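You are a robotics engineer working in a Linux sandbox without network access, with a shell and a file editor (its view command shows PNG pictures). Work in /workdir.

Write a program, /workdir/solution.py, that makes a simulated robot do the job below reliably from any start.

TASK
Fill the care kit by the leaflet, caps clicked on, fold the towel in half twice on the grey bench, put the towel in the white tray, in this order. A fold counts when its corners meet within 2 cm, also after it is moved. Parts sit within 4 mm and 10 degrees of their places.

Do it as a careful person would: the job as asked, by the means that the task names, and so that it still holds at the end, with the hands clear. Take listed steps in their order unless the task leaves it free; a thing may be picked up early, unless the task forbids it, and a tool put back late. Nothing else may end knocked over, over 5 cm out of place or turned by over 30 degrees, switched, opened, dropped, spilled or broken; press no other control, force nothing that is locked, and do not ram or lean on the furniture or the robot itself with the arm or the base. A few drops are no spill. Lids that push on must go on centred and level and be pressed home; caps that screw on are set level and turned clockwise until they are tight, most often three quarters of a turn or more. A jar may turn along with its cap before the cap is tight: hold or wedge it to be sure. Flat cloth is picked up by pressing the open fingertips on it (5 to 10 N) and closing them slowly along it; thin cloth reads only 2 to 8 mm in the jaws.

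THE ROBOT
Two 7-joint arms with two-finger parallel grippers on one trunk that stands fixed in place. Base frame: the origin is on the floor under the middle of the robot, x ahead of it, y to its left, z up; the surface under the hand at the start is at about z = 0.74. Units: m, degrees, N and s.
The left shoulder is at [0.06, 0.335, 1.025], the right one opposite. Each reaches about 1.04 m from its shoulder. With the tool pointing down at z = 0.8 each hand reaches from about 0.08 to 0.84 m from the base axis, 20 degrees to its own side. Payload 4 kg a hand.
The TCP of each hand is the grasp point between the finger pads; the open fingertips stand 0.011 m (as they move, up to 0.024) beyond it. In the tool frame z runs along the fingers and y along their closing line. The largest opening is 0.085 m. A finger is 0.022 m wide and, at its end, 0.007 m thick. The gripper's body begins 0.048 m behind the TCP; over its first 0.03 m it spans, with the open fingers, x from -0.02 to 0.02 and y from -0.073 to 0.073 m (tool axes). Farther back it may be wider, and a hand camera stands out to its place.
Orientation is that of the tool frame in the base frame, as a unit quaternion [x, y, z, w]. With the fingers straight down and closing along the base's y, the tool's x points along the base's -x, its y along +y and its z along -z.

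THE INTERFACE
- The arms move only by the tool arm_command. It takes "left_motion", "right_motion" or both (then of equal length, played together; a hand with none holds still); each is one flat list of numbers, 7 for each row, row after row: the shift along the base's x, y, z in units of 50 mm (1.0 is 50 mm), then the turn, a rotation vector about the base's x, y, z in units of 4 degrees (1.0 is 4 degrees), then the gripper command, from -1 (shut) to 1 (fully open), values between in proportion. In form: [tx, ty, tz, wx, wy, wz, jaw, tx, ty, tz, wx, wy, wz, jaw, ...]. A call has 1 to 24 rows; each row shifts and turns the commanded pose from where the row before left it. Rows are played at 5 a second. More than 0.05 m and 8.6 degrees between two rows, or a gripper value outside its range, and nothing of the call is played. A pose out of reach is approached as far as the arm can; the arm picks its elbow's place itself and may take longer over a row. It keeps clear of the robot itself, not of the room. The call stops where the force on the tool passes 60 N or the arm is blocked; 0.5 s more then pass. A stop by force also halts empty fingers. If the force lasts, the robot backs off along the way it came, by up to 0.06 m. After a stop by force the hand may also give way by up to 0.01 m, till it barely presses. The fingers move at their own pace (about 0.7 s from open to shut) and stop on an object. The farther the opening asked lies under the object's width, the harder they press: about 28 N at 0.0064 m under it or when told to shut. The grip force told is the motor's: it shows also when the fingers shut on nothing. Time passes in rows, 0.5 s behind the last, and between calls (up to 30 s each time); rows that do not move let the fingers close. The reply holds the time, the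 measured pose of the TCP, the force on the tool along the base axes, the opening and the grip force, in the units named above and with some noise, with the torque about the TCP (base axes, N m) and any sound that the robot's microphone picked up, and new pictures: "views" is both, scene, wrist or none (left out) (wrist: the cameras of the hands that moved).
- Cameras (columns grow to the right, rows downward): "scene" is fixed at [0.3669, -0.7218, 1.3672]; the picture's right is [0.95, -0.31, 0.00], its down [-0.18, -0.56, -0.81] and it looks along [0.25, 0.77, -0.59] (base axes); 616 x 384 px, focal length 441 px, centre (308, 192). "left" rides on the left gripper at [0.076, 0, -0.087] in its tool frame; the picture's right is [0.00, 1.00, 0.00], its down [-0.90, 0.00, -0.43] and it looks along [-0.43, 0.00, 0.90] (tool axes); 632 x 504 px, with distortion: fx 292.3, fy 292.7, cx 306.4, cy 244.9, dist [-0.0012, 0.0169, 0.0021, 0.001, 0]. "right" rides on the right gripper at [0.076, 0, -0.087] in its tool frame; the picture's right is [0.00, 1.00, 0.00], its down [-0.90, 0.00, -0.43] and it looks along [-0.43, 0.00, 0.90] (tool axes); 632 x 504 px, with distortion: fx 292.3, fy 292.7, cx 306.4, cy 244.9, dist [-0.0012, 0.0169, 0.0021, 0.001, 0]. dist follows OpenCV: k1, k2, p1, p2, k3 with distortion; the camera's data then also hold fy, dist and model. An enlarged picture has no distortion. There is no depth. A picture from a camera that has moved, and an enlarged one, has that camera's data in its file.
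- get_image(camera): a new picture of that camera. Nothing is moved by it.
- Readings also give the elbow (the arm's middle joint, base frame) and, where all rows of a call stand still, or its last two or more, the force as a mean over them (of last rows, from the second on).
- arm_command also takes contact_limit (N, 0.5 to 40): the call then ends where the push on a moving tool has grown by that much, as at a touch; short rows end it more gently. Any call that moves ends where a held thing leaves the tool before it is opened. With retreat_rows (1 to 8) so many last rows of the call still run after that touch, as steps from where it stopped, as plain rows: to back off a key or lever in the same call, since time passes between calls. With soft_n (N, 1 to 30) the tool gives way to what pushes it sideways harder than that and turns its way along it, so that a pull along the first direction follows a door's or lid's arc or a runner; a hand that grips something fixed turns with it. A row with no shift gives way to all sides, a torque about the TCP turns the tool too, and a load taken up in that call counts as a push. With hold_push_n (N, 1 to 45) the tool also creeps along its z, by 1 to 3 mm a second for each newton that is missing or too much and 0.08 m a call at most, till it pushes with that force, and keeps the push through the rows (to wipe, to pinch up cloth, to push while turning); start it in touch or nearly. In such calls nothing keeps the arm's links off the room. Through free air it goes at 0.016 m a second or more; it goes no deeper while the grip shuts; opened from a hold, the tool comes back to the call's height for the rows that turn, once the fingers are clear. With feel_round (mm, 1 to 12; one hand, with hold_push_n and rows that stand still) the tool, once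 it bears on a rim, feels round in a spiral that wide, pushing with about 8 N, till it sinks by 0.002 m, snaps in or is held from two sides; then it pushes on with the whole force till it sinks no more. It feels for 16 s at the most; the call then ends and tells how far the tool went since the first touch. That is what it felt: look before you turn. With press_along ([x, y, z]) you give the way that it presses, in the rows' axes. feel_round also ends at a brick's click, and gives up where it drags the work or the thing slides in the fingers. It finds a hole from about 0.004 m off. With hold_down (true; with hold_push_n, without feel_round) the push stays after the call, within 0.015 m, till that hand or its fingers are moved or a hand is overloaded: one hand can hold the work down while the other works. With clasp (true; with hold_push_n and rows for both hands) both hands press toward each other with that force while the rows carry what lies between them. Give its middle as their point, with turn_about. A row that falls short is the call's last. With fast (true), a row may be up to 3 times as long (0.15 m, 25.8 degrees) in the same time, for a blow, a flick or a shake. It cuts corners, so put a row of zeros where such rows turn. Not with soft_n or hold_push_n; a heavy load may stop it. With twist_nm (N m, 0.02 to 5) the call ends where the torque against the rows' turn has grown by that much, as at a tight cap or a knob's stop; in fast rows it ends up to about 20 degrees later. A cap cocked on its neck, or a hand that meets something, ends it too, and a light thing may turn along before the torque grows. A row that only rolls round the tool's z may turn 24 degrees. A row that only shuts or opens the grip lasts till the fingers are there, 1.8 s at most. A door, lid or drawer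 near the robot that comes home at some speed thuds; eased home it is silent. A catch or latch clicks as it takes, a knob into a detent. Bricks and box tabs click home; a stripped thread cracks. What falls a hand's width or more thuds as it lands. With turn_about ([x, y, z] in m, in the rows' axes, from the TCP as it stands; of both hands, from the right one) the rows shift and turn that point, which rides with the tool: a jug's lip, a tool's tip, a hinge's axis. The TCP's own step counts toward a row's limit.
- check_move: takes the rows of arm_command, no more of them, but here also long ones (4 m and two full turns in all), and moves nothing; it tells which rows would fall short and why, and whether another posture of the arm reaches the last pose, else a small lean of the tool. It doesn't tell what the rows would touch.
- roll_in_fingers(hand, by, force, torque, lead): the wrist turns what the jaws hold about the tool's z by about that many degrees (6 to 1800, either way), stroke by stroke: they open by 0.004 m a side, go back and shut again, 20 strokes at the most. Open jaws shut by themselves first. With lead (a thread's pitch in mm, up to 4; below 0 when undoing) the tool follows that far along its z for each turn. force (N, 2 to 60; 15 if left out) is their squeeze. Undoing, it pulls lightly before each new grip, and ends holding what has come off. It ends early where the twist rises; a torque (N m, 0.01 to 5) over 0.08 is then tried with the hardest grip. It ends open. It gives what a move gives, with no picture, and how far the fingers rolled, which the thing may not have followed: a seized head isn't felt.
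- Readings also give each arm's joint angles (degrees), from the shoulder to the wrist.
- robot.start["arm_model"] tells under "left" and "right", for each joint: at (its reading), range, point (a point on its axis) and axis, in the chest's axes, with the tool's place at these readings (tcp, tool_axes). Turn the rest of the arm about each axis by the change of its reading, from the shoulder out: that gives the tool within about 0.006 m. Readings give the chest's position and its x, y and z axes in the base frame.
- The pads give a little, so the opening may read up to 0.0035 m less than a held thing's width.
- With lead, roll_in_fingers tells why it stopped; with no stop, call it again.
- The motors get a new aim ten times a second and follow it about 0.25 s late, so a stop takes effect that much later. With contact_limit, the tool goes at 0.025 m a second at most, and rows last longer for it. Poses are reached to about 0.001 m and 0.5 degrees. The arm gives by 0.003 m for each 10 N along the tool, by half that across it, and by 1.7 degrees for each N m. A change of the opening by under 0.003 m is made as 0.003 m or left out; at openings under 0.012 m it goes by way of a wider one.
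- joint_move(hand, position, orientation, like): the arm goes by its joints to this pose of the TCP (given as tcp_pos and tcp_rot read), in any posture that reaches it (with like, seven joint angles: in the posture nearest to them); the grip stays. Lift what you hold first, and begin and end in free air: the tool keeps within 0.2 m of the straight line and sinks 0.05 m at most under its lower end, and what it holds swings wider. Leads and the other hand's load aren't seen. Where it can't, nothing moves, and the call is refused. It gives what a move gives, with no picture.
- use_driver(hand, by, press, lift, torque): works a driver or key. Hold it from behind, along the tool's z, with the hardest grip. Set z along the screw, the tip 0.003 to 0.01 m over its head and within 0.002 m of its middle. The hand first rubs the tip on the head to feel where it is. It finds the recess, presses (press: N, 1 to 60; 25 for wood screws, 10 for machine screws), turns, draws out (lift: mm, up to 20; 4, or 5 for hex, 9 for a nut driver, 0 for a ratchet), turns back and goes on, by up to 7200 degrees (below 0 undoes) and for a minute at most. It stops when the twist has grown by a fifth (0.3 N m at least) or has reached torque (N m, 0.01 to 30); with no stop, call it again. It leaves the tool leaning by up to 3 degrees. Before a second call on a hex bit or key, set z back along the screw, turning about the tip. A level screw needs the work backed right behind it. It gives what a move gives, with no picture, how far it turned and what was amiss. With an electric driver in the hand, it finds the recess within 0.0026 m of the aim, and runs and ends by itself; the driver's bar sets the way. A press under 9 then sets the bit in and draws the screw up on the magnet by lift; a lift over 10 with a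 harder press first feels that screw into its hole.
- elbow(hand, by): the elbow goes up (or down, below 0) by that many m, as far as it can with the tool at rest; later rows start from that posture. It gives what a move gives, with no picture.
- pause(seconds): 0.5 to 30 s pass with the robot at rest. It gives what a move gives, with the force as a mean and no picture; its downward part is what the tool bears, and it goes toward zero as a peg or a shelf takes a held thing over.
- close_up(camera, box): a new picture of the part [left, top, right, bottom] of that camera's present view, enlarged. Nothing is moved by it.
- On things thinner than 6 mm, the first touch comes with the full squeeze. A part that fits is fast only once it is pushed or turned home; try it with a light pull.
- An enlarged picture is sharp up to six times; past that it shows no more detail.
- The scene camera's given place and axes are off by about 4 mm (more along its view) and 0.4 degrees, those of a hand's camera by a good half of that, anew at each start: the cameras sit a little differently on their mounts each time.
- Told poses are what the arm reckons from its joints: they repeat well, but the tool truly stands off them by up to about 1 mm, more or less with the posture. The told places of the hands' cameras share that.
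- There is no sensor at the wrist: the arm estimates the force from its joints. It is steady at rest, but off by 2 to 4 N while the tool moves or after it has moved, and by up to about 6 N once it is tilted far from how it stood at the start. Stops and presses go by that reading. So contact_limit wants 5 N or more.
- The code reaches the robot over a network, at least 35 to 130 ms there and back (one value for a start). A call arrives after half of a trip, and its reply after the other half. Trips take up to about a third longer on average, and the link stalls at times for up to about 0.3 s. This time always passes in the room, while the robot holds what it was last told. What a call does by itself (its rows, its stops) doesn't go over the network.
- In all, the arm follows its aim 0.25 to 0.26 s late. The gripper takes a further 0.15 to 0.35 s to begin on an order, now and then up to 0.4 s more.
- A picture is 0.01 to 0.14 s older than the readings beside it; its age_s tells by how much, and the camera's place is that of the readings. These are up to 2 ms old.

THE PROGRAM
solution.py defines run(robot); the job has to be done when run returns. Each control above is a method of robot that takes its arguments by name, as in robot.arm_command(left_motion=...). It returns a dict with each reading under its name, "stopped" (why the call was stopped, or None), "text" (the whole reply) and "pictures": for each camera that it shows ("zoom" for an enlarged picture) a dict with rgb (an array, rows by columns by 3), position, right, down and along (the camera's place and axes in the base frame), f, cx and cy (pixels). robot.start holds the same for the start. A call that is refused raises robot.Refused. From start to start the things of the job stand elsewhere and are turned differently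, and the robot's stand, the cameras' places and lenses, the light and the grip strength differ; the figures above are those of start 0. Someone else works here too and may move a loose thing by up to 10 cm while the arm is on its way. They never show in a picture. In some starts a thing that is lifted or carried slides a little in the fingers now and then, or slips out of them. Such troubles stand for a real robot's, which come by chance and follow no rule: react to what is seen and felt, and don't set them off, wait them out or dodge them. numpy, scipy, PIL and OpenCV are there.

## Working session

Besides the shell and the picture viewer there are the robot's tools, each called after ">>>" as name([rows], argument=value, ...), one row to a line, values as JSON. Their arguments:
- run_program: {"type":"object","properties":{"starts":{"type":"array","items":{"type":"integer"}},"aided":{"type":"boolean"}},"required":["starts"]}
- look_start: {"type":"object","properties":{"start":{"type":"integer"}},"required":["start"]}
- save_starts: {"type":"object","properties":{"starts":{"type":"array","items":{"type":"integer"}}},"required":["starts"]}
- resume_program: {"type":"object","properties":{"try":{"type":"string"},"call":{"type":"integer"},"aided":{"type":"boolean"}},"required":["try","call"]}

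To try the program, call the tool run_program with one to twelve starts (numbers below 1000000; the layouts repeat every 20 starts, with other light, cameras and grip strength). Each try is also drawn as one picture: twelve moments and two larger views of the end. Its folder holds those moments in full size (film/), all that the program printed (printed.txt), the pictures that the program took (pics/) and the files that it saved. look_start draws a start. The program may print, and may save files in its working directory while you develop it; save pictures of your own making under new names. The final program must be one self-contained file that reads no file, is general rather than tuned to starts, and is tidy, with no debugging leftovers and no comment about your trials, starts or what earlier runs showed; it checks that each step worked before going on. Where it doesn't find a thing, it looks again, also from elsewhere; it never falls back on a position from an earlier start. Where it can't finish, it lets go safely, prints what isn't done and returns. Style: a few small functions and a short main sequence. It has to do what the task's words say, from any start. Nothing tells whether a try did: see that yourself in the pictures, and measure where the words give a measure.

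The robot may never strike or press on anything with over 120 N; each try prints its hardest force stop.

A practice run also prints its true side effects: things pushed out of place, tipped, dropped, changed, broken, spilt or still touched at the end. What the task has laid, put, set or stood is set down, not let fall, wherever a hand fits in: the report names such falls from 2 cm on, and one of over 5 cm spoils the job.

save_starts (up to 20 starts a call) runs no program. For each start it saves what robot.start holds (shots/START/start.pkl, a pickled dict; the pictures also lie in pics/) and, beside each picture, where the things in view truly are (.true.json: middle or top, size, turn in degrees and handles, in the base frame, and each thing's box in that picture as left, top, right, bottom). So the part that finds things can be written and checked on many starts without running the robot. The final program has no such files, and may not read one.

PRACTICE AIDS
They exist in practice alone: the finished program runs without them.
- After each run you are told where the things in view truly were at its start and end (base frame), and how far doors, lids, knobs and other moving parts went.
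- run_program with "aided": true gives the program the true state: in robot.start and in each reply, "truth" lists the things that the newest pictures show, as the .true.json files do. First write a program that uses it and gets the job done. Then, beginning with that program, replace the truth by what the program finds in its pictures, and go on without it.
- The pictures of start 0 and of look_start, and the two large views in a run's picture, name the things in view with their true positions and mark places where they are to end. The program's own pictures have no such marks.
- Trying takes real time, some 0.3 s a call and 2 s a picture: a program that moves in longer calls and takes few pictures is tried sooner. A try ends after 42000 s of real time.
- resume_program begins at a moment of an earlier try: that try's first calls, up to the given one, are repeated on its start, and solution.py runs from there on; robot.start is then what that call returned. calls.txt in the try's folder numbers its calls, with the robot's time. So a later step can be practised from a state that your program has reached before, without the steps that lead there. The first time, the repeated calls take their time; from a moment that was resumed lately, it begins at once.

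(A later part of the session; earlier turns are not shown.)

```bash
cd /workdir; cat src/b_kit.py
```

```text
# ---------------------------------------------------------------- the kit

FLOOR_Z = BENCH_Z + 0.004
RIM_Z = BENCH_Z + 0.022
TRAY_HALF = np.array([0.100, 0.155])
FOAM_EDGE = 0.0422
INSIDE = TRAY_HALF - 0.0025
HOLE_Z = FLOOR_Z + 0.002
POCKET = np.array([0.0, (FOAM_EDGE - INSIDE[1]) / 2])
CLEAR_Z = FLOOR_Z + 0.108
HOVER_Z = CLEAR_Z + 0.025
JAW_PLAY = 0.014
HUES = {"red": 2, "orange": 28, "yellow": 50, "green": 124, "blue": -141, "purple": -87}


class Part:
    """A round part. Its shape is a list of rings (height, radius, colour up to the next ring), in mm.
    It goes into the foam hole at hole, in the tray's frame, or onto the part named by onto."""

    def __init__(self, name, shape, grip, hole=None, onto=None, seat=0.0):
        self.name, self.onto = name, onto
        self.rings = np.array([ring[:2] for ring in shape]) / 1000
        self.colours = [ring[2] for ring in shape]
        self.mark = next(colour for colour in self.colours if colour in HUES)
        self.height = self.rings[-1, 0]
        self.grip, self.seat = grip / 1000, seat / 1000
        self.width = 2 * self.radius(self.grip)
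        self.hole = None if hole is None else np.array(hole) / 1000

    def radius(self, above):
        """The largest radius from a height upward."""
        z, r = self.rings.T
        return max(np.interp(above, z, r), r[z >= above].max(initial=0.0)) if above < self.height else 0.0


def cap_shape(radius, height, colour):
    return [(0, radius, colour), (height - 1.3, radius, colour), (height, radius - 1.3, colour)]


PARTS = [
    Part("mist bottle", [(0, 15, "white"), (20, 15, "blue"), (46, 15, "white"), (50, 15, "white"), (55, 9.3, "white"),
                         (63, 9, "white"), (64, 6, "white"), (74, 5.6, "white")], 27, hole=(-64, 124.2)),
    Part("blower", [(0, 17.5, "black"), (20, 17.5, "black"), (30, 20.7, "black"), (40, 21, "black"), (50, 18.5, "black"),
                    (58, 12.5, "black"), (63, 6, "red"), (92, 2, "red")], 30, hole=(0, 123.7)),
    Part("dropper", [(0, 11.5, "white"), (20, 11.5, "green"), (38, 11.5, "white"), (40, 11.5, "white"), (44, 6.5, "white"),
                     (50, 6.3, "white"), (53, 3.2, "white"), (60, 1.7, "white")], 22, hole=(64, 123.8)),
    Part("swab tube", [(0, 13, "yellow"), (24, 13, "yellow"), (52, 13, "white"), (62, 13, "white")], 32, hole=(64, 70.3)),
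    Part("brush", [(0, 10, "purple"), (34, 10, "purple"), (36, 7.7, "white"), (42.5, 7.5, "white"), (43, 5.7, "black"),
                   (51, 6.4, "black"), (58, 4.2, "black")], 21, hole=(0, 68.3)),
    Part("grease pot", [(0, 16, "white"), (16, 16, "orange"), (25, 16, "white"), (27, 16, "white"), (28, 13.5, "white"),
                        (34, 13.3, "white")], 19, hole=(-64, 70.4)),
    Part("purple cap", cap_shape(10, 26, "purple"), 8, onto="brush", seat=36),
    Part("orange lid", cap_shape(16.5, 11, "orange"), 2.5, onto="grease pot", seat=28),
    Part("green cap", cap_shape(9, 20, "green"), 5, onto="dropper", seat=44),
    Part("blue cap", cap_shape(12, 24, "blue"), 7, onto="mist bottle", seat=54),
]
PART = {part.name: part for part in PARTS}


def foam_template(yaw, cell):
    """The foam with its holes and a margin round it, as a plan."""
    middle = (FOAM_EDGE + INSIDE[1]) / 2
    xy = to_frame(np.array([0.0, 0.0, yaw]), Plan((0, 0), 0.13, cell, 0.0).points)
    beyond = (np.abs(xy) - [INSIDE[0], INSIDE[1] - middle]).max(axis=-1)
    image = np.where(beyond < 0, 1.0, -1.0) * (beyond < 0.018)
    for part in PARTS:
        if part.hole is not None:
            image[np.linalg.norm(xy - part.hole + [0.0, middle], axis=-1) < part.rings[0, 1]] = 0.0
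    return image.astype(np.float32), middle


def tray_edges(tray, camera):
    """The steps from dark to light at the rim and the foam."""
    xs, ys = np.linspace(-0.085, 0.085, 30), np.linspace(-0.14, 0.14, 50)
    foam_z = FLOOR_Z if to_frame(tray, camera)[1] < FOAM_EDGE else RIM_Z
    return ([(side * INSIDE[0], y, RIM_Z, side, 0) for side in (-1, 1) for y in ys]
            + [(x, side * INSIDE[1], RIM_Z, 0, side) for side in (-1, 1) for x in xs]
            + [(x, FOAM_EDGE, foam_z, 0, -1) for x in xs])


def find_tray(picture):
    """The tray's (x, y, yaw) from its foam and rim, or None."""
    plan = Plan((0.55, -0.2), 0.7, 0.004, RIM_Z)
    rgb = balanced(picture, blur=1.5)
    foam = (np.abs(np.log(rgb[..., 2] / rgb[..., 0]) - 0.17) < 0.13) & (np.abs(rgb[..., 1] - 0.48) < 0.27)
    foam = plan.draw(picture, foam.astype(np.float32) - 0.4) * in_view(picture, project(picture, plan.points))
    guesses = []
    for yaw in range(0, 180, 4):
        template, middle = foam_template(yaw, plan.cell)
        fit = cv2.matchTemplate(foam, template / np.abs(template).sum(), cv2.TM_CCORR)
        index = np.array(np.unravel_index(fit.argmax(), fit.shape)) + len(template) // 2
        guesses += [(fit.max(), (*plan.place(index) - middle * heading(y + 90), y)) for y in (yaw, yaw + 180)]
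    fits = [fit_edges(tray_edges, [picture], np.array(tray), np.zeros(6), 0.012) for _, tray in sorted(guesses)[-4:]]
    tray, _, share = max(fits, key=lambda fit: fit[2])
    return tray if share > 0.6 else None


def colour_maps(picture):
    """For each colour's name, how much each pixel looks like it, from 0 to 1."""
    rgb = np.log(balanced(picture, blur=0.6))
    warm, lime = rgb[..., 0] - rgb[..., 1:].mean(axis=-1), 0.866 * (rgb[..., 1] - rgb[..., 2])
    hue = np.degrees(np.arctan2(lime, warm))
    vivid = np.clip((np.hypot(warm, lime) - 0.15) / 0.1, 0, 1)
    dark = np.clip((-0.75 - rgb.max(axis=-1)) / 0.3, 0, 1)
    maps = {name: vivid * np.exp(-(wrap(hue - own) / 18) ** 4) for name, own in HUES.items()}
    return dict(maps, black=dark, white=(1 - vivid) * (1 - dark))


def likeness(part, picture, feet):
    """For each foot place, how well the part's colours fit there (up to 1), and whether it is in view."""
    if "maps" not in picture:
        picture["maps"] = colour_maps(picture)
    maps = picture["maps"]
    sight = picture["position"] - feet - part.height / 2 * UP
    sight /= np.linalg.norm(sight, axis=1, keepdims=True)
    facing = np.arctan2(sight[:, 1], sight[:, 0])[:, None]

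    def seen(colour, z, r, angles):
        turn = facing + np.radians(angles)
        points = feet[:, None] + np.stack([r * np.cos(turn), r * np.sin(turn), np.full(turn.shape, z)], axis=-1)
        return sample(maps[colour], project(picture, points)).mean(axis=1)

    sums = {colour: np.zeros((2, len(feet))) for colour in part.colours}
    rings = np.vstack([part.rings, [part.height, 0.0]])
    for colour, low, high in zip(part.colours, rings, rings[1:]):
        area = np.maximum((high - low)[0] * np.linalg.norm(sight[:, :2], axis=1) - (high - low)[1] * sight[:, 2], 0.0)
        for share in (0.25, 0.75):
            sums[colour] += [area * seen(colour, *(low + share * (high - low)), [-50, -20, 20, 50]), area]
    score = np.prod([(0.1 + 0.9 * total / (area + 1e-5)) ** (0.5 if colour == "white" else 1)
                     for colour, (total, area) in sums.items()], axis=0)
    z = part.rings[part.colours.index(part.mark), 0]
    around = seen(part.mark, z, part.radius(z) + 0.005, [-90, -45, 0, 45, 90]) * 0.7
    around += seen(part.mark, part.height, part.radius(z) + 0.005, [-135, 135, 180]) * 0.3
    return score * (1 - around), in_view(picture, project(picture, feet + part.height / 2 * UP))


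def edge_field(image, soft):
    """Edges as vectors of doubled direction, so that their polarity does not count."""
    image = cv2.GaussianBlur(image.astype(np.float32), (0, 0), 1.5)
    gy, gx = np.gradient(image, axis=(0, 1))
    field = np.stack([(gx * gx - gy * gy).sum(axis=-1), (2 * gx * gy).sum(axis=-1)], axis=-1)
    size = np.sqrt(np.linalg.norm(field, axis=-1, keepdims=True))
    return field / (size * (size + soft) + 1e-9)


def fit_part(part, picture, foot, axes=((1, 0, 0), (0, 1, 0)), reach=0.006):
    """The foot's place, shifted along two axes till the part's outline lies on the picture's edges,
    and how strong those edges are (up to 1)."""
    turn = np.radians(np.arange(0, 360, 7.5))
    hidden = RIM_Z - HOLE_Z if foot[2] == HOLE_Z else 0.0
    rings = np.array([at_height(r * np.stack([np.cos(turn), np.sin(turn)], axis=1), max(z, hidden)) for z, r in part.rings])
    middle = part.height * 0.6 * UP
    pixel = np.linalg.norm(foot + middle - picture["position"]) / picture["f"] / 3
    for margin in (int(reach / pixel), 5):
        circles = project(picture, foot + rings)
        corner = np.floor(circles.min(axis=(0, 1))) - 4
        size = np.minimum(3 * (np.ceil(circles.max(axis=(0, 1))) + 4 - corner), 900).astype(int)
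        drawing = np.zeros((size[1], size[0], 8), np.float32)
        for k, colour in enumerate(part.colours):
            hull = cv2.convexHull(np.round(((circles[k:k + 2].reshape(-1, 2) - corner) * 3 - 0.5) * 16).astype(np.int32))
            drawing[cv2.fillConvexPoly(np.zeros(size[::-1], np.uint8), hull, 1, shift=4) > 0] = np.eye(8)[part.colours.index(colour)]
        template = edge_field(drawing, 1.0)
        grid = (np.moveaxis(np.indices(size + 2 * margin), 0, -1).transpose(1, 0, 2) - margin + 0.5) / 3 + corner
        fit = cv2.matchTemplate(edge_field(sample(np.sqrt(picture["rgb"].astype(np.float32)), grid), 0.25), template, cv2.TM_CCORR)
        peak = np.array(np.unravel_index(fit.argmax(), fit.shape))
        near = np.linalg.norm(np.moveaxis(np.indices(fit.shape), 0, -1) - peak, axis=-1) < 4
        shift = (np.array(ndimage.center_of_mass(near * np.maximum(fit - 0.85 * fit.max(), 1e-9)))[::-1] - margin) / 3
        slopes = (project(picture, foot + middle + 0.001 * np.array(axes)) - project(picture, foot + middle)) / 0.001
        foot = foot + np.linalg.solve(slopes.T, shift) @ np.array(axes)
    return foot, fit.max() / np.linalg.norm(template, axis=-1).sum()


def find_part(part, pictures, tray, others):
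    """Where the part stands in or round the tray, clear of the other parts' feet, or None."""
    feet = Plan(tray[:2], 0.29, 0.003, BENCH_Z).points.reshape(-1, 3)
    within = to_frame(tray, feet)
    feet[:, 2] = np.select([(np.abs(within) > TRAY_HALF).any(axis=1), within[:, 1] < FOAM_EDGE], [BENCH_Z, FLOOR_Z], RIM_Z)
    if part.hole is not None:
        feet[np.linalg.norm(within - part.hole, axis=1) < 0.004, 2] = HOLE_Z
    for foot in others:
        feet = feet[np.linalg.norm(feet[:, :2] - foot[:2], axis=1) > part.width / 2 + 0.008]
    scores, seen = np.transpose([np.hstack([likeness(part, picture, some) for some in np.array_split(feet, 3)])
                                 for picture in pictures], (1, 0, 2))
    score = np.sort(scores * seen, axis=0)[-2:].mean(axis=0)
    found = []
    for _ in range(3):
        k = score.argmax()
        fits = [fit_part(part, picture, feet[k]) for picture, visible in zip(pictures, seen[:, k]) if visible]
        if fits:
            foot, edges = max(fits, key=lambda fit: fit[1])
            found.append((score[k] * edges ** 2, foot))
        score[np.linalg.norm(feet - feet[k], axis=1) < 0.015] = 0.0
    worth, foot = max(found, key=lambda f: f[0], default=(0.0, None))
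    print("  found", part.name, [round(float(f[0]), 3) for f in found])
    return foot if worth > 0.03 else None


def see_part(part, picture, foot, **options):
    """The foot's exact place if the part stands about there, else None."""
    foot, edges = fit_part(part, picture, foot, **options)
    like = likeness(part, picture, foot[None])[0]
    print("  see", part.name, round(float(edges), 2), round(float(like[0]), 2))
    return foot if edges > 0.25 and like[0] > 0.15 else None


def grip_pose(part, foot, yaw, tilt):
    """The pose that grips a standing part, with the hand tilted toward its camera by tilt degrees."""
    p = pose(foot, yaw, tilt * heading(yaw), part.width + JAW_PLAY)
    low_corner = 0.011 * abs(np.sin(np.radians(tilt)))
    return changed(p, (part.grip + low_corner) * UP - finger_length(part.width) * rotation(p).apply(UP))


def hand_gaps(xy, grip, opening, posts):
    """For each box of a hand turned as in grip: how far above the fingertips it begins, and its level
    distance to each post (x, y, top, radius) when the fingertips stand at xy."""
    half, axes = opening / 2, np.array([-heading(grip[3]), heading(grip[3] + 90)])
    slope = np.sin(np.radians(-grip[4:6] @ axes[0]))
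    d = (posts[:, :2] - xy[..., None, :2]) @ axes.T
    for rise, out, *size in ((0.0, 0.0, 0.011, half + 0.008), (0.022, 0.0, 0.014, half + 0.018), (0.036, 0.0, 0.02, half + 0.031),
                             (0.06, 0.0, 0.02, 0.068), (0.078, 0.0, 0.05, 0.068), (0.078, 0.06, 0.05, 0.068)):
        beyond = np.abs(d - [out + (rise + 0.01) * slope, 0.0]) - size
        yield rise - out * slope - (size[0] - 0.011) * abs(slope), np.linalg.norm(np.maximum(beyond, 0.0), axis=-1) - posts[:, 3]


def low_route(part, hand, grip, source, target, posts):
    """Places for a held part's foot that lead from over source, where the hand's pose is grip,
    to over target as low as the posts allow."""
    plan = Plan((source + target) / 2, np.linalg.norm(source - target) / 2 + 0.03, 0.005, source[2])
    reach = np.linalg.norm(plan.points[..., None, :2] - posts[:, :2], axis=-1) - posts[:, 3] - part.radius(0.0)
    needed = np.max([np.where(gap < 0.009, posts[:, 2] - rise - part.grip, RIM_Z).max(axis=-1, initial=RIM_Z)
                     for rise, gap in [(-part.grip, reach), *hand_gaps(plan.points, grip, part.width, posts)]], axis=0) + 0.01
    length = stretch(hand, grip, at_height(plan.points, needed) - source)
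    awkward = (length < ARM_FOLDED) | (length > ARM_REACH)
    corners = plan.points[::2, ::2].reshape(-1, 3)[:, :2]
    heights, costs = [], 0.0
    for end in (source, target):
        cells = tuple(np.moveaxis(np.round(plan.index(np.linspace(end[:2], corners, 50))).astype(int), -1, 0))
        heights.append(needed[cells].max(axis=0))
        costs += (np.linalg.norm(corners - end[:2], axis=1) + 0.02) * (heights[-1] - FLOOR_Z) + awkward[cells].sum(axis=0)
    k = np.argmin(costs)
    return [at_height(xy, z[k]) for xy, z in zip((source, corners[k], corners[k], target), np.repeat(heights, 2, axis=0))]


class Kit:
    """Fills the kit with the right hand."""

    def __init__(self, arms):
        self.arms, self.hand = arms, "right"
        self.tray = None
        self.loose = {}
        self.placed = {}
        self.grip, self.offset = None, np.zeros(3)
        self.skews = itertools.cycle([0, 20, -20])

    def go(self, *poses, **options):
        return self.arms.go(self.hand, *[within_reach(self.hand, p) for p in poses], **options)

    def look(self, *poses, **options):
        """Move, and return the hand's picture from there."""
        self.go(*poses, rest=1, views="wrist", **options)
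        return self.arms.seen(self.hand)

    def rise(self, z):
        here = self.arms.pose[self.hand]
        if here[2] < z - 0.01:
            self.go(changed(here, z=min(here[2] + 0.04, z)), changed(here, z=z), step=0.03)

    def views_round(self, tray, distance):
        """Pictures of a place from three sides, then of both ends of the tray from low down."""
        hand, opening = self.hand, self.arms.pose[self.hand][6]
        yaws = easy_yaw(hand, tray) + np.array([-95, 0, 95]) + next(self.skews)
        if self.arms.pose[hand][3] > yaws[1]:
            yaws = yaws[::-1]
        poses = [view_pose(at_height(from_frame(tray, [0.0, y]), RIM_Z), distance, yaw, lean, 16, opening)
                 for yaw, y, lean in zip(yaws, (0.0, -0.04, 0.0), (-10, -4, -10))]
        poses += [pose(at_height(from_frame(tray, [0.0, y]), HOVER_Z + distance - 0.3), yaw, opening=opening)
                  for yaw, y in ((yaws[2], -0.1), (yaws[2], 0.1), (yaws[1], 0.1))]
        self.rise(CLEAR_Z + 0.1)
        for p in poses:
            self.look(p, step=0.05)
            yield self.arms.reply["pictures"][hand]

    def survey_tray(self):
        """Find the tray, and measure it and the camera's mounting in pictures from all round it."""
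        pictures = list(self.arms.reply.get("pictures", {}).values())[::-1]
        searches = [np.array([x, y, 0.0]) for x, y in ((0.5, -0.3), (0.45, 0.0), (0.45, -0.55))]
        for _ in range(6):
            found = next((tray for tray in map(find_tray, pictures) if tray is not None), None)
            guess = self.tray if found is None else found
            if guess is None and not searches:
                break
            pictures = list(self.views_round(searches.pop(0), 0.42) if guess is None else self.views_round(guess, 0.32))
            self.tray = None
            if guess is not None:
                tray, mount, share = fit_edges(tray_edges, pictures, guess, self.arms.mount[self.hand], 0.012)
                print("survey", tray.round(4).tolist(), (mount * 1000).round(1), round(share, 2))
                if share > 0.7:
                    self.tray, self.arms.mount[self.hand] = tray, mount
                    return [remounted(picture, mount) for picture in pictures]
        raise Failed("the tray was not found")

    def survey(self):
        """Find the tray and every part that is not yet in its place."""
        pictures = self.survey_tray()
        self.loose = {}
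        for part in sorted(PARTS, key=lambda p: (p.name != "orange lid", p.onto is not None)):
            if part.name not in self.placed:
                foot = find_part(part, pictures, self.tray, self.feet().values())
                if foot is not None:
                    self.loose[part.name] = foot

    def feet(self):
        return dict(self.loose, **{name: at_height(from_frame(self.tray, p), p[2]) for name, p in self.placed.items()})

    def place_of(self, part):
        if part.onto:
            return self.feet()[part.onto] + part.seat * UP
        return at_height(from_frame(self.tray, part.hole), HOLE_Z)

    def follow_tray(self, picture):
        """Measure the tray anew. False if it is no longer where it was."""
        tray, _, share = fit_edges(tray_edges, [picture], self.tray, np.zeros(6), 0.005)
        print("  tray", ((tray - self.tray) * [1000, 1000, 1]).round(1), round(share, 2))
        if share > 0.5:
            self.tray = tray
        return share > 0.5

    def locate_tray(self):
        """Where the tray stands now. The hand comes back to where it waits."""
        waiting = self.arms.pose[self.hand]
        view = view_pose(at_height(self.tray, RIM_Z), 0.36, easy_yaw(self.hand, self.tray), -4, 16)
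        if not self.follow_tray(self.look(view, step=0.05)):
            self.survey_tray()
            self.rise(waiting[2])
        self.go(waiting, step=0.05)
        return self.tray

    def posts(self, *without):
        """The parts as upright posts: x, y, top and radius."""
        return np.array([(*foot[:2], foot[2] + z, PART[name].radius(z - 0.005))
                         for name, foot in self.feet().items() if name not in without
                         for z in np.arange(PART[name].height, 0.0, -0.005)]).reshape(-1, 4)

    def choose_grip(self, part, source, target):
        """The yaw and tilt that reach both places and keep the hand clearest of the walls and the other parts."""
        wall = [(x, y) for x in np.linspace(-1, 1, 41) for y in (-1, 1, FOAM_EDGE / INSIDE[1])]
        wall += [(x, y) for x in (-1, 1) for y in np.linspace(-1, 1, 61)]
        posts = np.vstack([self.posts(part.name, part.onto), [(*xy, RIM_Z - 0.003, 0.0) for xy in from_frame(self.tray, wall * INSIDE)]])
        way = np.linspace(0.0, target - source, 6)
        way = np.vstack([way, way + 0.08 * UP])
        choices = []
        for yaw in easy_yaw(self.hand, source) + np.arange(-120, 121, 4.0):
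            for tilt in sorted(range(-21, 22, 3), key=abs):
                grip = grip_pose(part, source, yaw, tilt)
                length = stretch(self.hand, grip, way)
                strain = max(ARM_FOLDED + 0.006 - length.min(), length.max() + 0.004 - ARM_REACH, 0.0)
                if strain == 0.0:
                    break
            gap = min(gap[posts[:, 2] > foot[2] + part.grip + rise - 0.003].min(initial=0.012)
                      for foot in (source, target) for rise, gap in hand_gaps(foot, grip, grip[6], posts))
            choices.append((gap - 10 * strain - 3e-4 * abs(tilt) - 1e-5 * abs(yaw - self.arms.pose[self.hand][3]), yaw, tilt))
        print("  grip", np.round(max(choices), 4).tolist())
        return max(choices)[1:]

    def holds(self, part):
        return abs(self.arms.width(self.hand) - part.width) < 0.004

    def holding(self, foot):
        """The pose that has the held part's foot at a place."""
        return np.r_[foot - rotation(self.grip).apply(self.offset), self.grip[3:]]

    def pick(self, part):
        """Look at the part from above and again between the fingers, then grip it. Returns its place."""
        foot = self.loose[part.name]
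        turn = self.choose_grip(part, foot, self.place_of(part))
        self.rise(HOVER_Z)
        foot = see_part(part, self.look(changed(grip_pose(part, foot, *turn), z=HOVER_Z), step=0.05), foot)
        if foot is None:
            return None
        grip = grip_pose(part, foot, *turn)
        self.go(changed(grip, 0.05 * UP), step=0.03)
        picture = self.look(grip, step=0.01, contact_limit=10)
        foot = None if self.arms.reply["stopped"] else see_part(part, picture, foot, reach=0.004)
        if foot is None:
            return None
        self.grip = changed(grip, opening=part.width - 0.007)
        self.go(self.grip)
        self.offset = rotation(grip).inv().apply(foot - self.arms.position(self.hand)) * [1, 0, 1]
        return foot if self.holds(part) else None

    def carry(self, part, source, target):
        """Take the held part from over one place to over another. Returns the picture from there."""
        route = low_route(part, self.hand, self.holding(source), source, target, self.posts(part.name))
        print("  route", [round(float(p[2] - FLOOR_Z), 3) for p in route[1:3]])
        return self.look(*map(self.holding, route), step=0.02)

    def aim(self, part, picture):
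        """Where the held part's foot has to go, by the picture from just over its place; None if
        the part is askew in the fingers or the place is not there."""
        turn = rotation(self.arms.pose[self.hand])
        held = self.arms.position(self.hand) + turn.apply(self.offset)
        seen = see_part(part, picture, held, axes=(turn.apply([0, 1, 0]), UP), reach=0.01)
        if seen is None or not self.follow_tray(picture):
            return None
        target = self.place_of(part)
        if part.onto:
            base = see_part(PART[part.onto], picture, self.feet()[part.onto], reach=0.003)
            target = target if base is None else base + part.seat * UP
        print("  aim", (turn.inv().apply([seen - held, target - self.place_of(part)]) * 1000).round(1).tolist())
        self.note(part, target - seen)
        return target - (seen - held) * [1, 1, seen[2] < held[2] - 0.003]

    def note(self, part, shift):
        pass

    def lower(self, goal, force, step=0.004):
        """Go down to a touch. Returns how far above the goal that was."""
        self.go(changed(goal, -0.006 * UP), step=step, contact_limit=force)
        return self.arms.position(self.hand)[2] - goal[2]

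    def put(self, part, target):
        """Lower the held part into its hole or onto its neck. Returns whether it went home."""
        arms, goal, snaps = self.arms, self.holding(target), self.arms.snaps
        self.go(changed(goal, z=arms.pose[self.hand][2]))
        above = self.lower(goal, 7)
        print("  above", round(above, 4))
        if above > 0.006 and arms.snaps == snaps:
            self.go(arms.pose[self.hand], rest=2, hold_push_n=8, feel_round=4, press_along=[0.0, 0.0, -1.0])
            arms.sync(self.hand)
            print("  felt")
        if part.onto and arms.snaps == snaps:
            self.lower(changed(arms.pose[self.hand], z=goal[2] - 0.008), 15, 0.002)
        return arms.snaps > snaps or not part.onto

    def release(self, part):
        """Let go and go up. Returns the picture from there."""
        self.go(changed(self.arms.pose[self.hand], opening=part.width + JAW_PLAY))
        here = self.arms.pose[self.hand]
        return self.look(changed(here, 0.04 * UP), changed(here, z=HOVER_Z), step=0.03)

    def press(self, part):
        """Press a cap home with the shut fingertips. Returns whether it clicked."""
        top = within_reach(self.hand, pose(self.place_of(part) + (part.height + finger_length(0.0)) * UP, self.grip[3], opening=0.0))
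        top[:2] -= finger_length(0.0) * rotation(top).apply(UP)[:2]
        self.go(changed(top, z=HOVER_Z), rest=1)
        self.go(changed(top, 0.015 * UP), step=0.02)
        snaps = self.arms.snaps
        for force in (30, 40):
            if self.arms.snaps == snaps:
                self.lower(changed(top, -0.025 * UP), force, 0.003)
        self.rise(HOVER_Z)
        return self.arms.snaps > snaps

    def fit(self, part):
        """One try at bringing a part to its place, checked by eye."""
        source = self.pick(part)
        if source is None:
            self.release(part)
            return False
        picture = self.carry(part, source, self.place_of(part))
        target = self.aim(part, picture) if self.holds(part) else None
        if target is None:
            if self.holds(part):
                self.carry(part, self.place_of(part), source)
                self.lower(self.holding(source), 7)
            self.release(part)
            return False
        del self.loose[part.name]
        home = self.put(part, target)
        picture = self.release(part)
        self.follow_tray(picture)
        foot = see_part(part, picture, self.place_of(part))
        if foot is None or np.linalg.norm(foot - self.place_of(part)) > 0.004 or not (home or self.press(part)):
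            return False
        self.placed[part.name] = np.r_[to_frame(self.tray, foot), foot[2]]
        return True

    def put_down(self):
        """Set down what the hand may hold, and go up."""
        here = self.arms.pose[self.hand]
        if self.arms.width(self.hand) > here[6] + 0.002:
            self.lower(changed(here, z=BENCH_Z + 0.025), 7)
            self.go(changed(self.arms.pose[self.hand], opening=self.arms.width(self.hand) + JAW_PLAY))
        self.rise(HOVER_Z)

    def fill(self):
        self.survey()
        for part in PARTS:
            for _ in range(4):
                print(part.name)
                if part.name in self.loose and self.fit(part):
                    break
                self.survey()
            else:
                raise Failed(f"the {part.name} is not in its place")
```

```bash
cd /workdir; cat src/c_towel.py src/e_main.py
```

```text
# ---------------------------------------------------------------- the towel

TOWEL_SIDE = 0.297
PLY = 0.0012
PRESS = 9.0
BITE = 0.044
TILT, FLAT = 45.0, 72.0
AHEAD, DEPTH = 0.024, 0.022
FLAPS = {"clean": 0.07, "creased": 0.082, "missed": 0.092}
CLEAR_OF_EDGE = ((0.05, 0.09, 40), (0.065, 0.03, FLAT), (0.055, -0.04, 90))
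WEDGE = ((0.004, -0.04, 100), (0.004, -0.024, 100), (0.011, -0.014, 100), (0.011, -0.006, 100), (0.003, 0.0, 100), (0.003, 0.001, FLAT))
SHORT_WEDGE = ((0.004, -0.04, 100), (0.004, -0.016, 100), (0.006, -0.008, 100), (0.003, 0.0, 100), (0.003, 0.009, 80), (-0.007, 0.009, FLAT))
PEEL = ((0.04, 0.03, 40), (0.12, 0.04, 0), (0.25, 0.042, -35), (0.63, 0.042, -40),
        (0.8, 0.038, -40), (0.95, 0.03, -40), (1.0, 0.018, -40), (1.0, 0.014, -40))
LIFT = ((0.0, 0.02, FLAT, 0), (0.1, 0.08, 45, 0), (0.35, 0.17, 12, 15), (0.6, 0.23, -4, 50), (1.0, 0.25, -10, 90))
LAY = ((1.0, 1.8, 1.0), (1.0, 1.0, 1.0), (0.7, 0.8, 0.85), (0.4, 0.58, 0.55), (0.15, 0.3, 0.2), (0.0, 0.0, 0.0))
OUT_OF_TRAY = (0.045, 0.01, 9.0)
STACK_GRIP = (0.024, 0.027)
THICKNESS = {1: (0.0008, 0.00225), 2: (0.0021, 0.006), 4: (0.0034, 0.008)}
X, Y = np.eye(2)

# How the left hand takes so many layers over the bench's left edge: how far from their corner,
# with what overhang in each try, and with the towel at what angle.
EdgeGrip = collections.namedtuple("EdgeGrip", "layers ahead overhangs angle")
CLEAN = EdgeGrip(1, 0.031, (0.027, 0.017, 0.027), 0.0)
CREASED = EdgeGrip(1, 0.03, (0.017, 0.027, 0.014), 0.0)
STRIP = EdgeGrip(2, 0.058, (0.027, 0.031, 0.035), 0.0)
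SQUARE = EdgeGrip(4, 0.045, (0.037, 0.037, 0.037), -8.0)


class Spoilt(Exception):
    """The towel is not held or does not lie as it should."""


def bench_edges(corner, camera):
    """The bench's front and left edges, from the corner where they meet; from outside, its side would confuse."""
    x, y = to_frame(corner, camera)
    run = np.linspace(0.01, 0.4, 60)
    return [(0, -s, BENCH_Z, 1, 0) for s in run[:60 if x > 0 else 1]] + [(s, 0, BENCH_Z, 0, -1) for s in run[:60 if y < 0 else 1]]


def find_bench(picture):
    """The bench's front left corner as a frame, or None."""
    plan = Plan((0.4, 0.3), 0.45, 0.004, BENCH_Z)
    red, _, blue = np.moveaxis(plan.draw(picture, balanced(picture), 1e-3), -1, 0)
    grey = np.clip((blue - 0.45) / 0.25, 0, 1) * np.clip((1.15 - red / blue) / 0.1, 0, 1)
    clear = ndimage.minimum_filter(in_view(picture, project(picture, plan.points)), 7)
    front, left = [clear * sign * ndimage.gaussian_filter(grey, 1.0, order=order) for sign, order in ((1, (1, 0)), (-1, (0, 1)))]
    strength = np.minimum(ndimage.uniform_filter1d(front, 31, axis=1, origin=15), ndimage.uniform_filter1d(left, 31, axis=0, origin=-15))
    return np.r_[plan.place(np.unravel_index(strength.argmax(), strength.shape)), 0.0] if strength.max() > 0.15 else None


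def warmth(picture, white=None):
    rgb = balanced(picture, white)
    return np.log(rgb[..., 0] / rgb[..., 2])


def sight_ends(picture):
    """Where the lines of sight of an enlarged picture meet the level of the bench."""
    v, u = np.indices(picture["rgb"].shape[:2])[..., None] + 0.5
    sight = picture["f"] * picture["along"] + (u - picture["cx"]) * picture["right"] + (v - picture["cy"]) * picture["down"]
    return picture["position"] + sight * (BENCH_Z - picture["position"][2]) / np.minimum(sight[..., 2:], -1.0)


def lowest_point(picture, mask, place, reach):
    """The lowest pixel of a picture's mask within reach of a place, or None."""
    scale = picture["f"] / np.linalg.norm(place - picture["position"])
    labels = ndimage.label(mask, np.ones((3, 3)))[0]
    pixels = np.argwhere((labels > 0) & (np.bincount(labels.ravel())[labels] > 300))[:, ::-1] + 0.5
    pixels = pixels[np.linalg.norm(pixels - project(picture, place), axis=1) < reach * scale]
    if not len(pixels):
        return None
    return pixels[pixels[:, 1] > pixels[:, 1].max() - 0.001 * scale].mean(axis=0) + [0.0, 0.001 * scale]


def outline(plan, mask):
    """The outline of the largest patch, counter-clockwise, one point a millimetre, and its area."""
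    contours, _ = cv2.findContours((mask > 0.5).astype(np.uint8), cv2.RETR_EXTERNAL, cv2.CHAIN_APPROX_NONE)
    if not contours:
        return None, 0.0
    points = plan.place(max(contours, key=cv2.contourArea)[:, 0, ::-1])
    area = 0.5 * np.sum(points[:, 0] * np.roll(points[:, 1], -1) - points[:, 1] * np.roll(points[:, 0], -1))
    points = ndimage.gaussian_filter1d(points[::1 if area > 0 else -1], 1.5, axis=0, mode="wrap")
    points = np.vstack([points, points[:1]])
    run = np.r_[0, np.cumsum(np.linalg.norm(np.diff(points, axis=0), axis=1))]
    even = np.arange(0, max(run[-1], 0.002), 0.001)
    return np.stack([np.interp(even, run, points[:, k]) for k in (0, 1)], axis=1), abs(area)


def line_through(points):
    """A point and the direction of the best line, and the points' scatter about it."""
    middle = points.mean(axis=0)
    direction = np.linalg.svd(points - middle, full_matrices=False)[2][0]
    direction *= np.sign(direction @ (points[-1] - points[0])) or 1.0
    return middle, direction, np.std((points - middle) @ across(direction))


def crossing(p, u, q, v):
    return p + u * ((q - p) @ across(v)) / (u @ across(v))


class Tip:
    """A convex bend of the outline, with how much it looks like a corner of the towel."""

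    def __init__(self, points, index):
        self.index = index
        before = line_through(stretch_of(points, index - 45, 40))
        after = line_through(stretch_of(points, index + 6, 40))
        self.angle = 180.0 - wrap(bearing(after[1]) - bearing(before[1]))
        self.inward = unit(across(before[1]) + across(after[1]))
        self.place = points[index]
        self.quality = 0.0
        if 50 < self.angle < 135:
            apex = crossing(*before[:2], *after[:2])
            gap = np.linalg.norm(apex - points[index])
            self.quality = np.exp(-0.5 * (((self.angle - 90) / 14) ** 2 + (max(gap - 0.003, 0) / 0.004) ** 2
                                          + (max(before[2], after[2]) / 0.0015) ** 2))
            if gap < 0.006:
                self.place = apex


def tips(points):
    if points is None or len(points) < 100:
        return []
    ahead, behind = np.roll(points, -16, axis=0) - points, points - np.roll(points, 16, axis=0)
    turn = np.degrees(np.arctan2(behind[:, 0] * ahead[:, 1] - behind[:, 1] * ahead[:, 0], (ahead * behind).sum(axis=1)))
    peaks = (turn == ndimage.maximum_filter1d(turn, 31, mode="wrap")) & (turn > 28)
    return [Tip(points, int(i)) for i in np.flatnonzero(peaks)]


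def tip_near(points, place, inward, reach):
    """The outermost tip of an outline near a place, or None."""
    found = [t for t in tips(points) if t.inward @ inward > 0.7 and np.linalg.norm(t.place - place) < reach]
    print("   corner", [((t.place * 1000).round().tolist(), round(t.angle), round(float(t.quality), 2)) for t in found])
    return min(found, key=lambda t: t.place @ inward, default=None)


def stretch_of(points, first, count):
    """So many points of the outline from the first on, backward if the count is negative."""
    return points.take(range(first, first + count, np.sign(count)), axis=0, mode="wrap")


def bulge(points):
    """How far a stretch of the outline strays from its chord."""
    return np.abs((points - points[0]) @ across(unit(points[-1] - points[0]))).max()


def near_corners(points, found):
    """The near left and near right corners, if a whole edge runs between them and the right side edge is straight; else None."""
    for right in found:
        if 68 < right.angle < 100 and right.quality > 0.3 and abs(bearing(right.inward) - 45) < 30 \
                and bulge(stretch_of(points, right.index, 110)) < 0.008:
            for left in found:
                run, span = (right.index - left.index) % len(points), np.linalg.norm(left.place - right.place)
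                if 0.272 < span < 0.31 and run < 325 and 60 < left.angle < 115 and bulge(stretch_of(points, left.index, run)) < 0.03:
                    return [Corner(h, t.place, wrap(bearing(t.inward) + SIDE[h] * 45)) for h, t in zip(HANDS, (left, right))]
    return None


def outermost(points, corner, reach):
    """The point of the outline that lies farthest out at a corner, within reach of it, and how much of the corner is missing there."""
    axes = np.array([corner.point(1, 0), corner.point(0, 1)]) - corner.place
    near = [] if points is None else points[np.linalg.norm(points - corner.place, axis=1) < reach]
    if not len(near):
        raise Spoilt("a corner is not where it should be")
    place = near[(near @ axes.sum(axis=0)).argmin()]
    local = (points - place) @ axes.T
    edges = [local[(np.abs(local[:, k] - 0.055) < 0.025) & (local[:, 1 - k] < 0.02), 1 - k] for k in (0, 1)]
    return place, -0.707 * sum(np.median(edge) for edge in edges if len(edge))


def grips(points, found, combed):
    """Pairs of tips to lift the towel by, each with its worth; from the first to the second the towel is on the left.
    A whole edge is best. A corner and a point of one of its edges bring a whole edge out; once the towel is combed,
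    its nearest tip is a corner. A heap is taken by its longest, sharpest lobes."""
    middle, area = points.mean(axis=0), cv2.contourArea(points.astype(np.float32))
    for a in found:
        for b in found:
            run, span = (b.index - a.index) % len(points), np.linalg.norm(b.place - a.place)
            if 0.25 < span < 0.325 and run < 350 and bulge(stretch_of(points, a.index, run)) < 0.025 and area > 0.05 \
                    and max(abs(a.angle - 90), abs(b.angle - 90)) < 28 and max(a.quality, b.quality) > 0.3:
                yield 3 + a.quality + b.quality - abs(span - TOWEL_SIDE) / 0.04, a, b
            elif 0.08 < span and run < len(points) / 2:
                lobes = sum(min(np.linalg.norm(t.place - middle), 0.13) - max(t.angle, 45) / 1000 for t in (a, b))
                yield 10 * lobes - 5 * span - 0.6, a, b
        trailing = combed and a.angle < 115 and a.place[0] < points[:, 0].min() + 0.005
        for way in (1, -1) * int(trailing or a.quality > 0.35):
            arm = next((n for n in range(60, 260, 5) if bulge(stretch_of(points, a.index, way * n)) > 0.004 + 3e-5 * n), 260)
            if arm > 125 or trailing:
                b = Tip(points, (a.index + way * np.clip(arm - 20, 115, 210)) % len(points))
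                b.inward, b.quality = 0.707 * across(way * unit(b.place - a.place)), 0.0
                yield (1 + 0.5 * max(a.quality, trailing) + arm / 400 + 0.15 * (b.place[1] > a.place[1]), *(a, b)[::way])


def ranked(points, found, combed):
    """The grips with their worth, the best first. The near edge, which was combed last, is the likeliest to be clean."""
    options = []
    for worth, a, b in grips(points, found, combed):
        for grip in (Grip(a, b, 1.0), Grip(b, a, -1.0)):
            _, angle, _, inward = grip.line()
            options += [(worth + 0.3 * inward[0] * (worth > 1) - 0.02 * abs(angle - 90) / 90, grip)] * int(abs(angle - 90) < 115)
    return sorted(options, key=lambda option: -option[0])


def quad(points):
    """The outline's outermost points toward its four corners: near left, near right, far left, far right."""
    turn = cv2.minAreaRect((points * 1000).astype(np.float32))[2]
    ahead = heading((turn + 45) % 90 - 45)
    return np.array([points[np.argmax(points @ (x * ahead + y * across(ahead)))] for x in (-1, 1) for y in (1, -1)])


def neat(points, area, length):
    """Whether an outline is that of the towel folded to half its side by this length, with nothing standing out."""
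    sides = np.sort(cv2.minAreaRect((points * 1000).astype(np.float32))[1]) / 1000 if area > 0.01 else np.zeros(2)
    print("   neat", (sides * 1000).round().tolist(), round(area, 4), round(area / max(sides.prod(), 1e-6), 3))
    return (np.abs(sides - [TOWEL_SIDE / 2, length] - 0.008) < 0.022).all() and area > 0.82 * sides.prod()


def touch_pose(xy, up, yaw, lean, opening):
    """The pose with the lowest edge of the fingertips up above the bench at xy."""
    p = pose(at_height(xy, BENCH_Z + up), yaw, lean, opening)
    return changed(p, 0.009 * np.sin(np.radians(np.linalg.norm(lean))) * UP - finger_length(opening) * rotation(p).apply(UP))


def level_pose(hand, xy, up, yaw, opening=0.0, lean=(0.0, 0.0)):
    """The touch pose, leant further as the arm's reach needs; open fingertips stay level."""
    away = unit(xy - SHOULDER[hand][:2])
    p = within_reach(hand, touch_pose(xy, up, yaw, lean, opening), heading(yaw) * np.sign(heading(yaw) @ away) if opening else away)
    return touch_pose(xy, up, yaw, p[4:6], opening)


def pad_pose(corner, layers):
    """The left hand with its open fingertips just inside a near left corner of so many layers: one behind the other,
    or, to turn the folded towel, on both sides of its diagonal."""
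    if layers == 4:
        return level_pose("left", corner.point(0.068, 0.074), layers * PLY, 135 + corner.angle, OPEN)
    p = touch_pose(corner.point(0.06, 0.047), layers * PLY, 270 + corner.angle, (0.0, 0.0), OPEN)
    return within_reach("left", p, heading(corner.angle))


def fingertip(p, side=0.0):
    """The point between the fingertips or, with a side, the end of that pad."""
    return p[:3] + rotation(p).apply([0.0, side * p[6] / 2, finger_length(p[6])])


def opened(p, opening, side=0.0):
    """The pose with another opening in which that fingertip keeps its place."""
    new = changed(p, opening=opening)
    return changed(new, fingertip(p, side) - fingertip(new, side))


def face_pose(hand, xy, up, angle, opening=0.0, tilt=TILT, roll=0.0, back=0.0):
    """The hand at its own side of the towel, whose side edges run at angle, with the fingers leant inward
    by tilt and backward by back. The end of the lower pad is up above the bench at xy."""
    p = pose(UP, 180 + angle + SIDE[hand] * roll, tilt * heading(angle - SIDE[hand] * 90) - back * heading(angle), opening)
    return changed(p, at_height(xy, BENCH_Z + up) - fingertip(p, -SIDE[hand]))


def eased(hand, poses_of):
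    """The poses that poses_of gives for the least backward lean at which the arm is at ease in them all."""
    options = map(poses_of, sorted(range(-20, 40), key=abs))
    return next((poses for poses in options if all(at_ease(hand, p) for p in poses)), poses_of(0))


def easy_face_pose(hand, xy, up, angle, tilt=TILT, roll=0.0, back=0.0):
    return eased(hand, lambda more: [face_pose(hand, xy, up, angle, 0.0, tilt, roll, back + more)])[0]


class Corner:
    """A near corner of the towel on a hand's side."""

    def __init__(self, hand, place, angle):
        self.hand, self.place, self.angle = hand, place, angle

    def point(self, ahead, inward):
        return self.place + ahead * heading(self.angle) + inward * heading(self.angle - SIDE[self.hand] * 90)


class Grip:
    """A tip for each hand. The towel lies to the right of the line from the right hand to the left one, if the way is 1."""
    inset = {"left": 0.026, "right": 0.026}

    def __init__(self, left, right, way):
        self.ends, self.way = {"left": left, "right": right}, way

    def line(self):
        """Centre, angle and span of two pinches just inside the tips, and the direction into the towel."""
        left, right = [t.place + self.inset[h] * t.inward for h, t in self.ends.items()]
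        return (left + right) / 2, 90 + wrap(bearing(left - right) - 90), np.linalg.norm(left - right), -self.way * across(unit(left - right))


# ---------------------------------------------------------------- the job

def fold_and_stow(towel, kit, undone):
    """Fold the towel twice and lay it in the tray. What goes wrong is put down and begun anew."""
    towel.survey_bench()
    for _ in range(4):
        undone[:] = STEPS[1:]
        try:
            towel.first_fold(towel.draw_out())
            corners = towel.check_folded(towel.second_fold())
            undone.pop(0)
            tray = kit.locate_tray()
            towel.hand_over(towel.pick_folded(corners))
            towel.lay_in(tray)
            towel.check_stowed(tray)
            return undone.clear()
        except Spoilt as trouble:
            print("Beginning anew:", trouble)
            towel.put_down()
    raise Failed("the towel went wrong again and again")


def run(robot):
    arms = Arms(robot)
    kit, towel, undone = Kit(arms), Towel(arms), list(STEPS)
    try:
        kit.fill()
        undone.pop(0)
        fold_and_stow(towel, kit, undone)
    except (Failed, robot.Refused) as why:
        print(f"Not done: {', '.join(undone)} ({why}).")
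        (kit if STEPS[0] in undone else towel).put_down()
```

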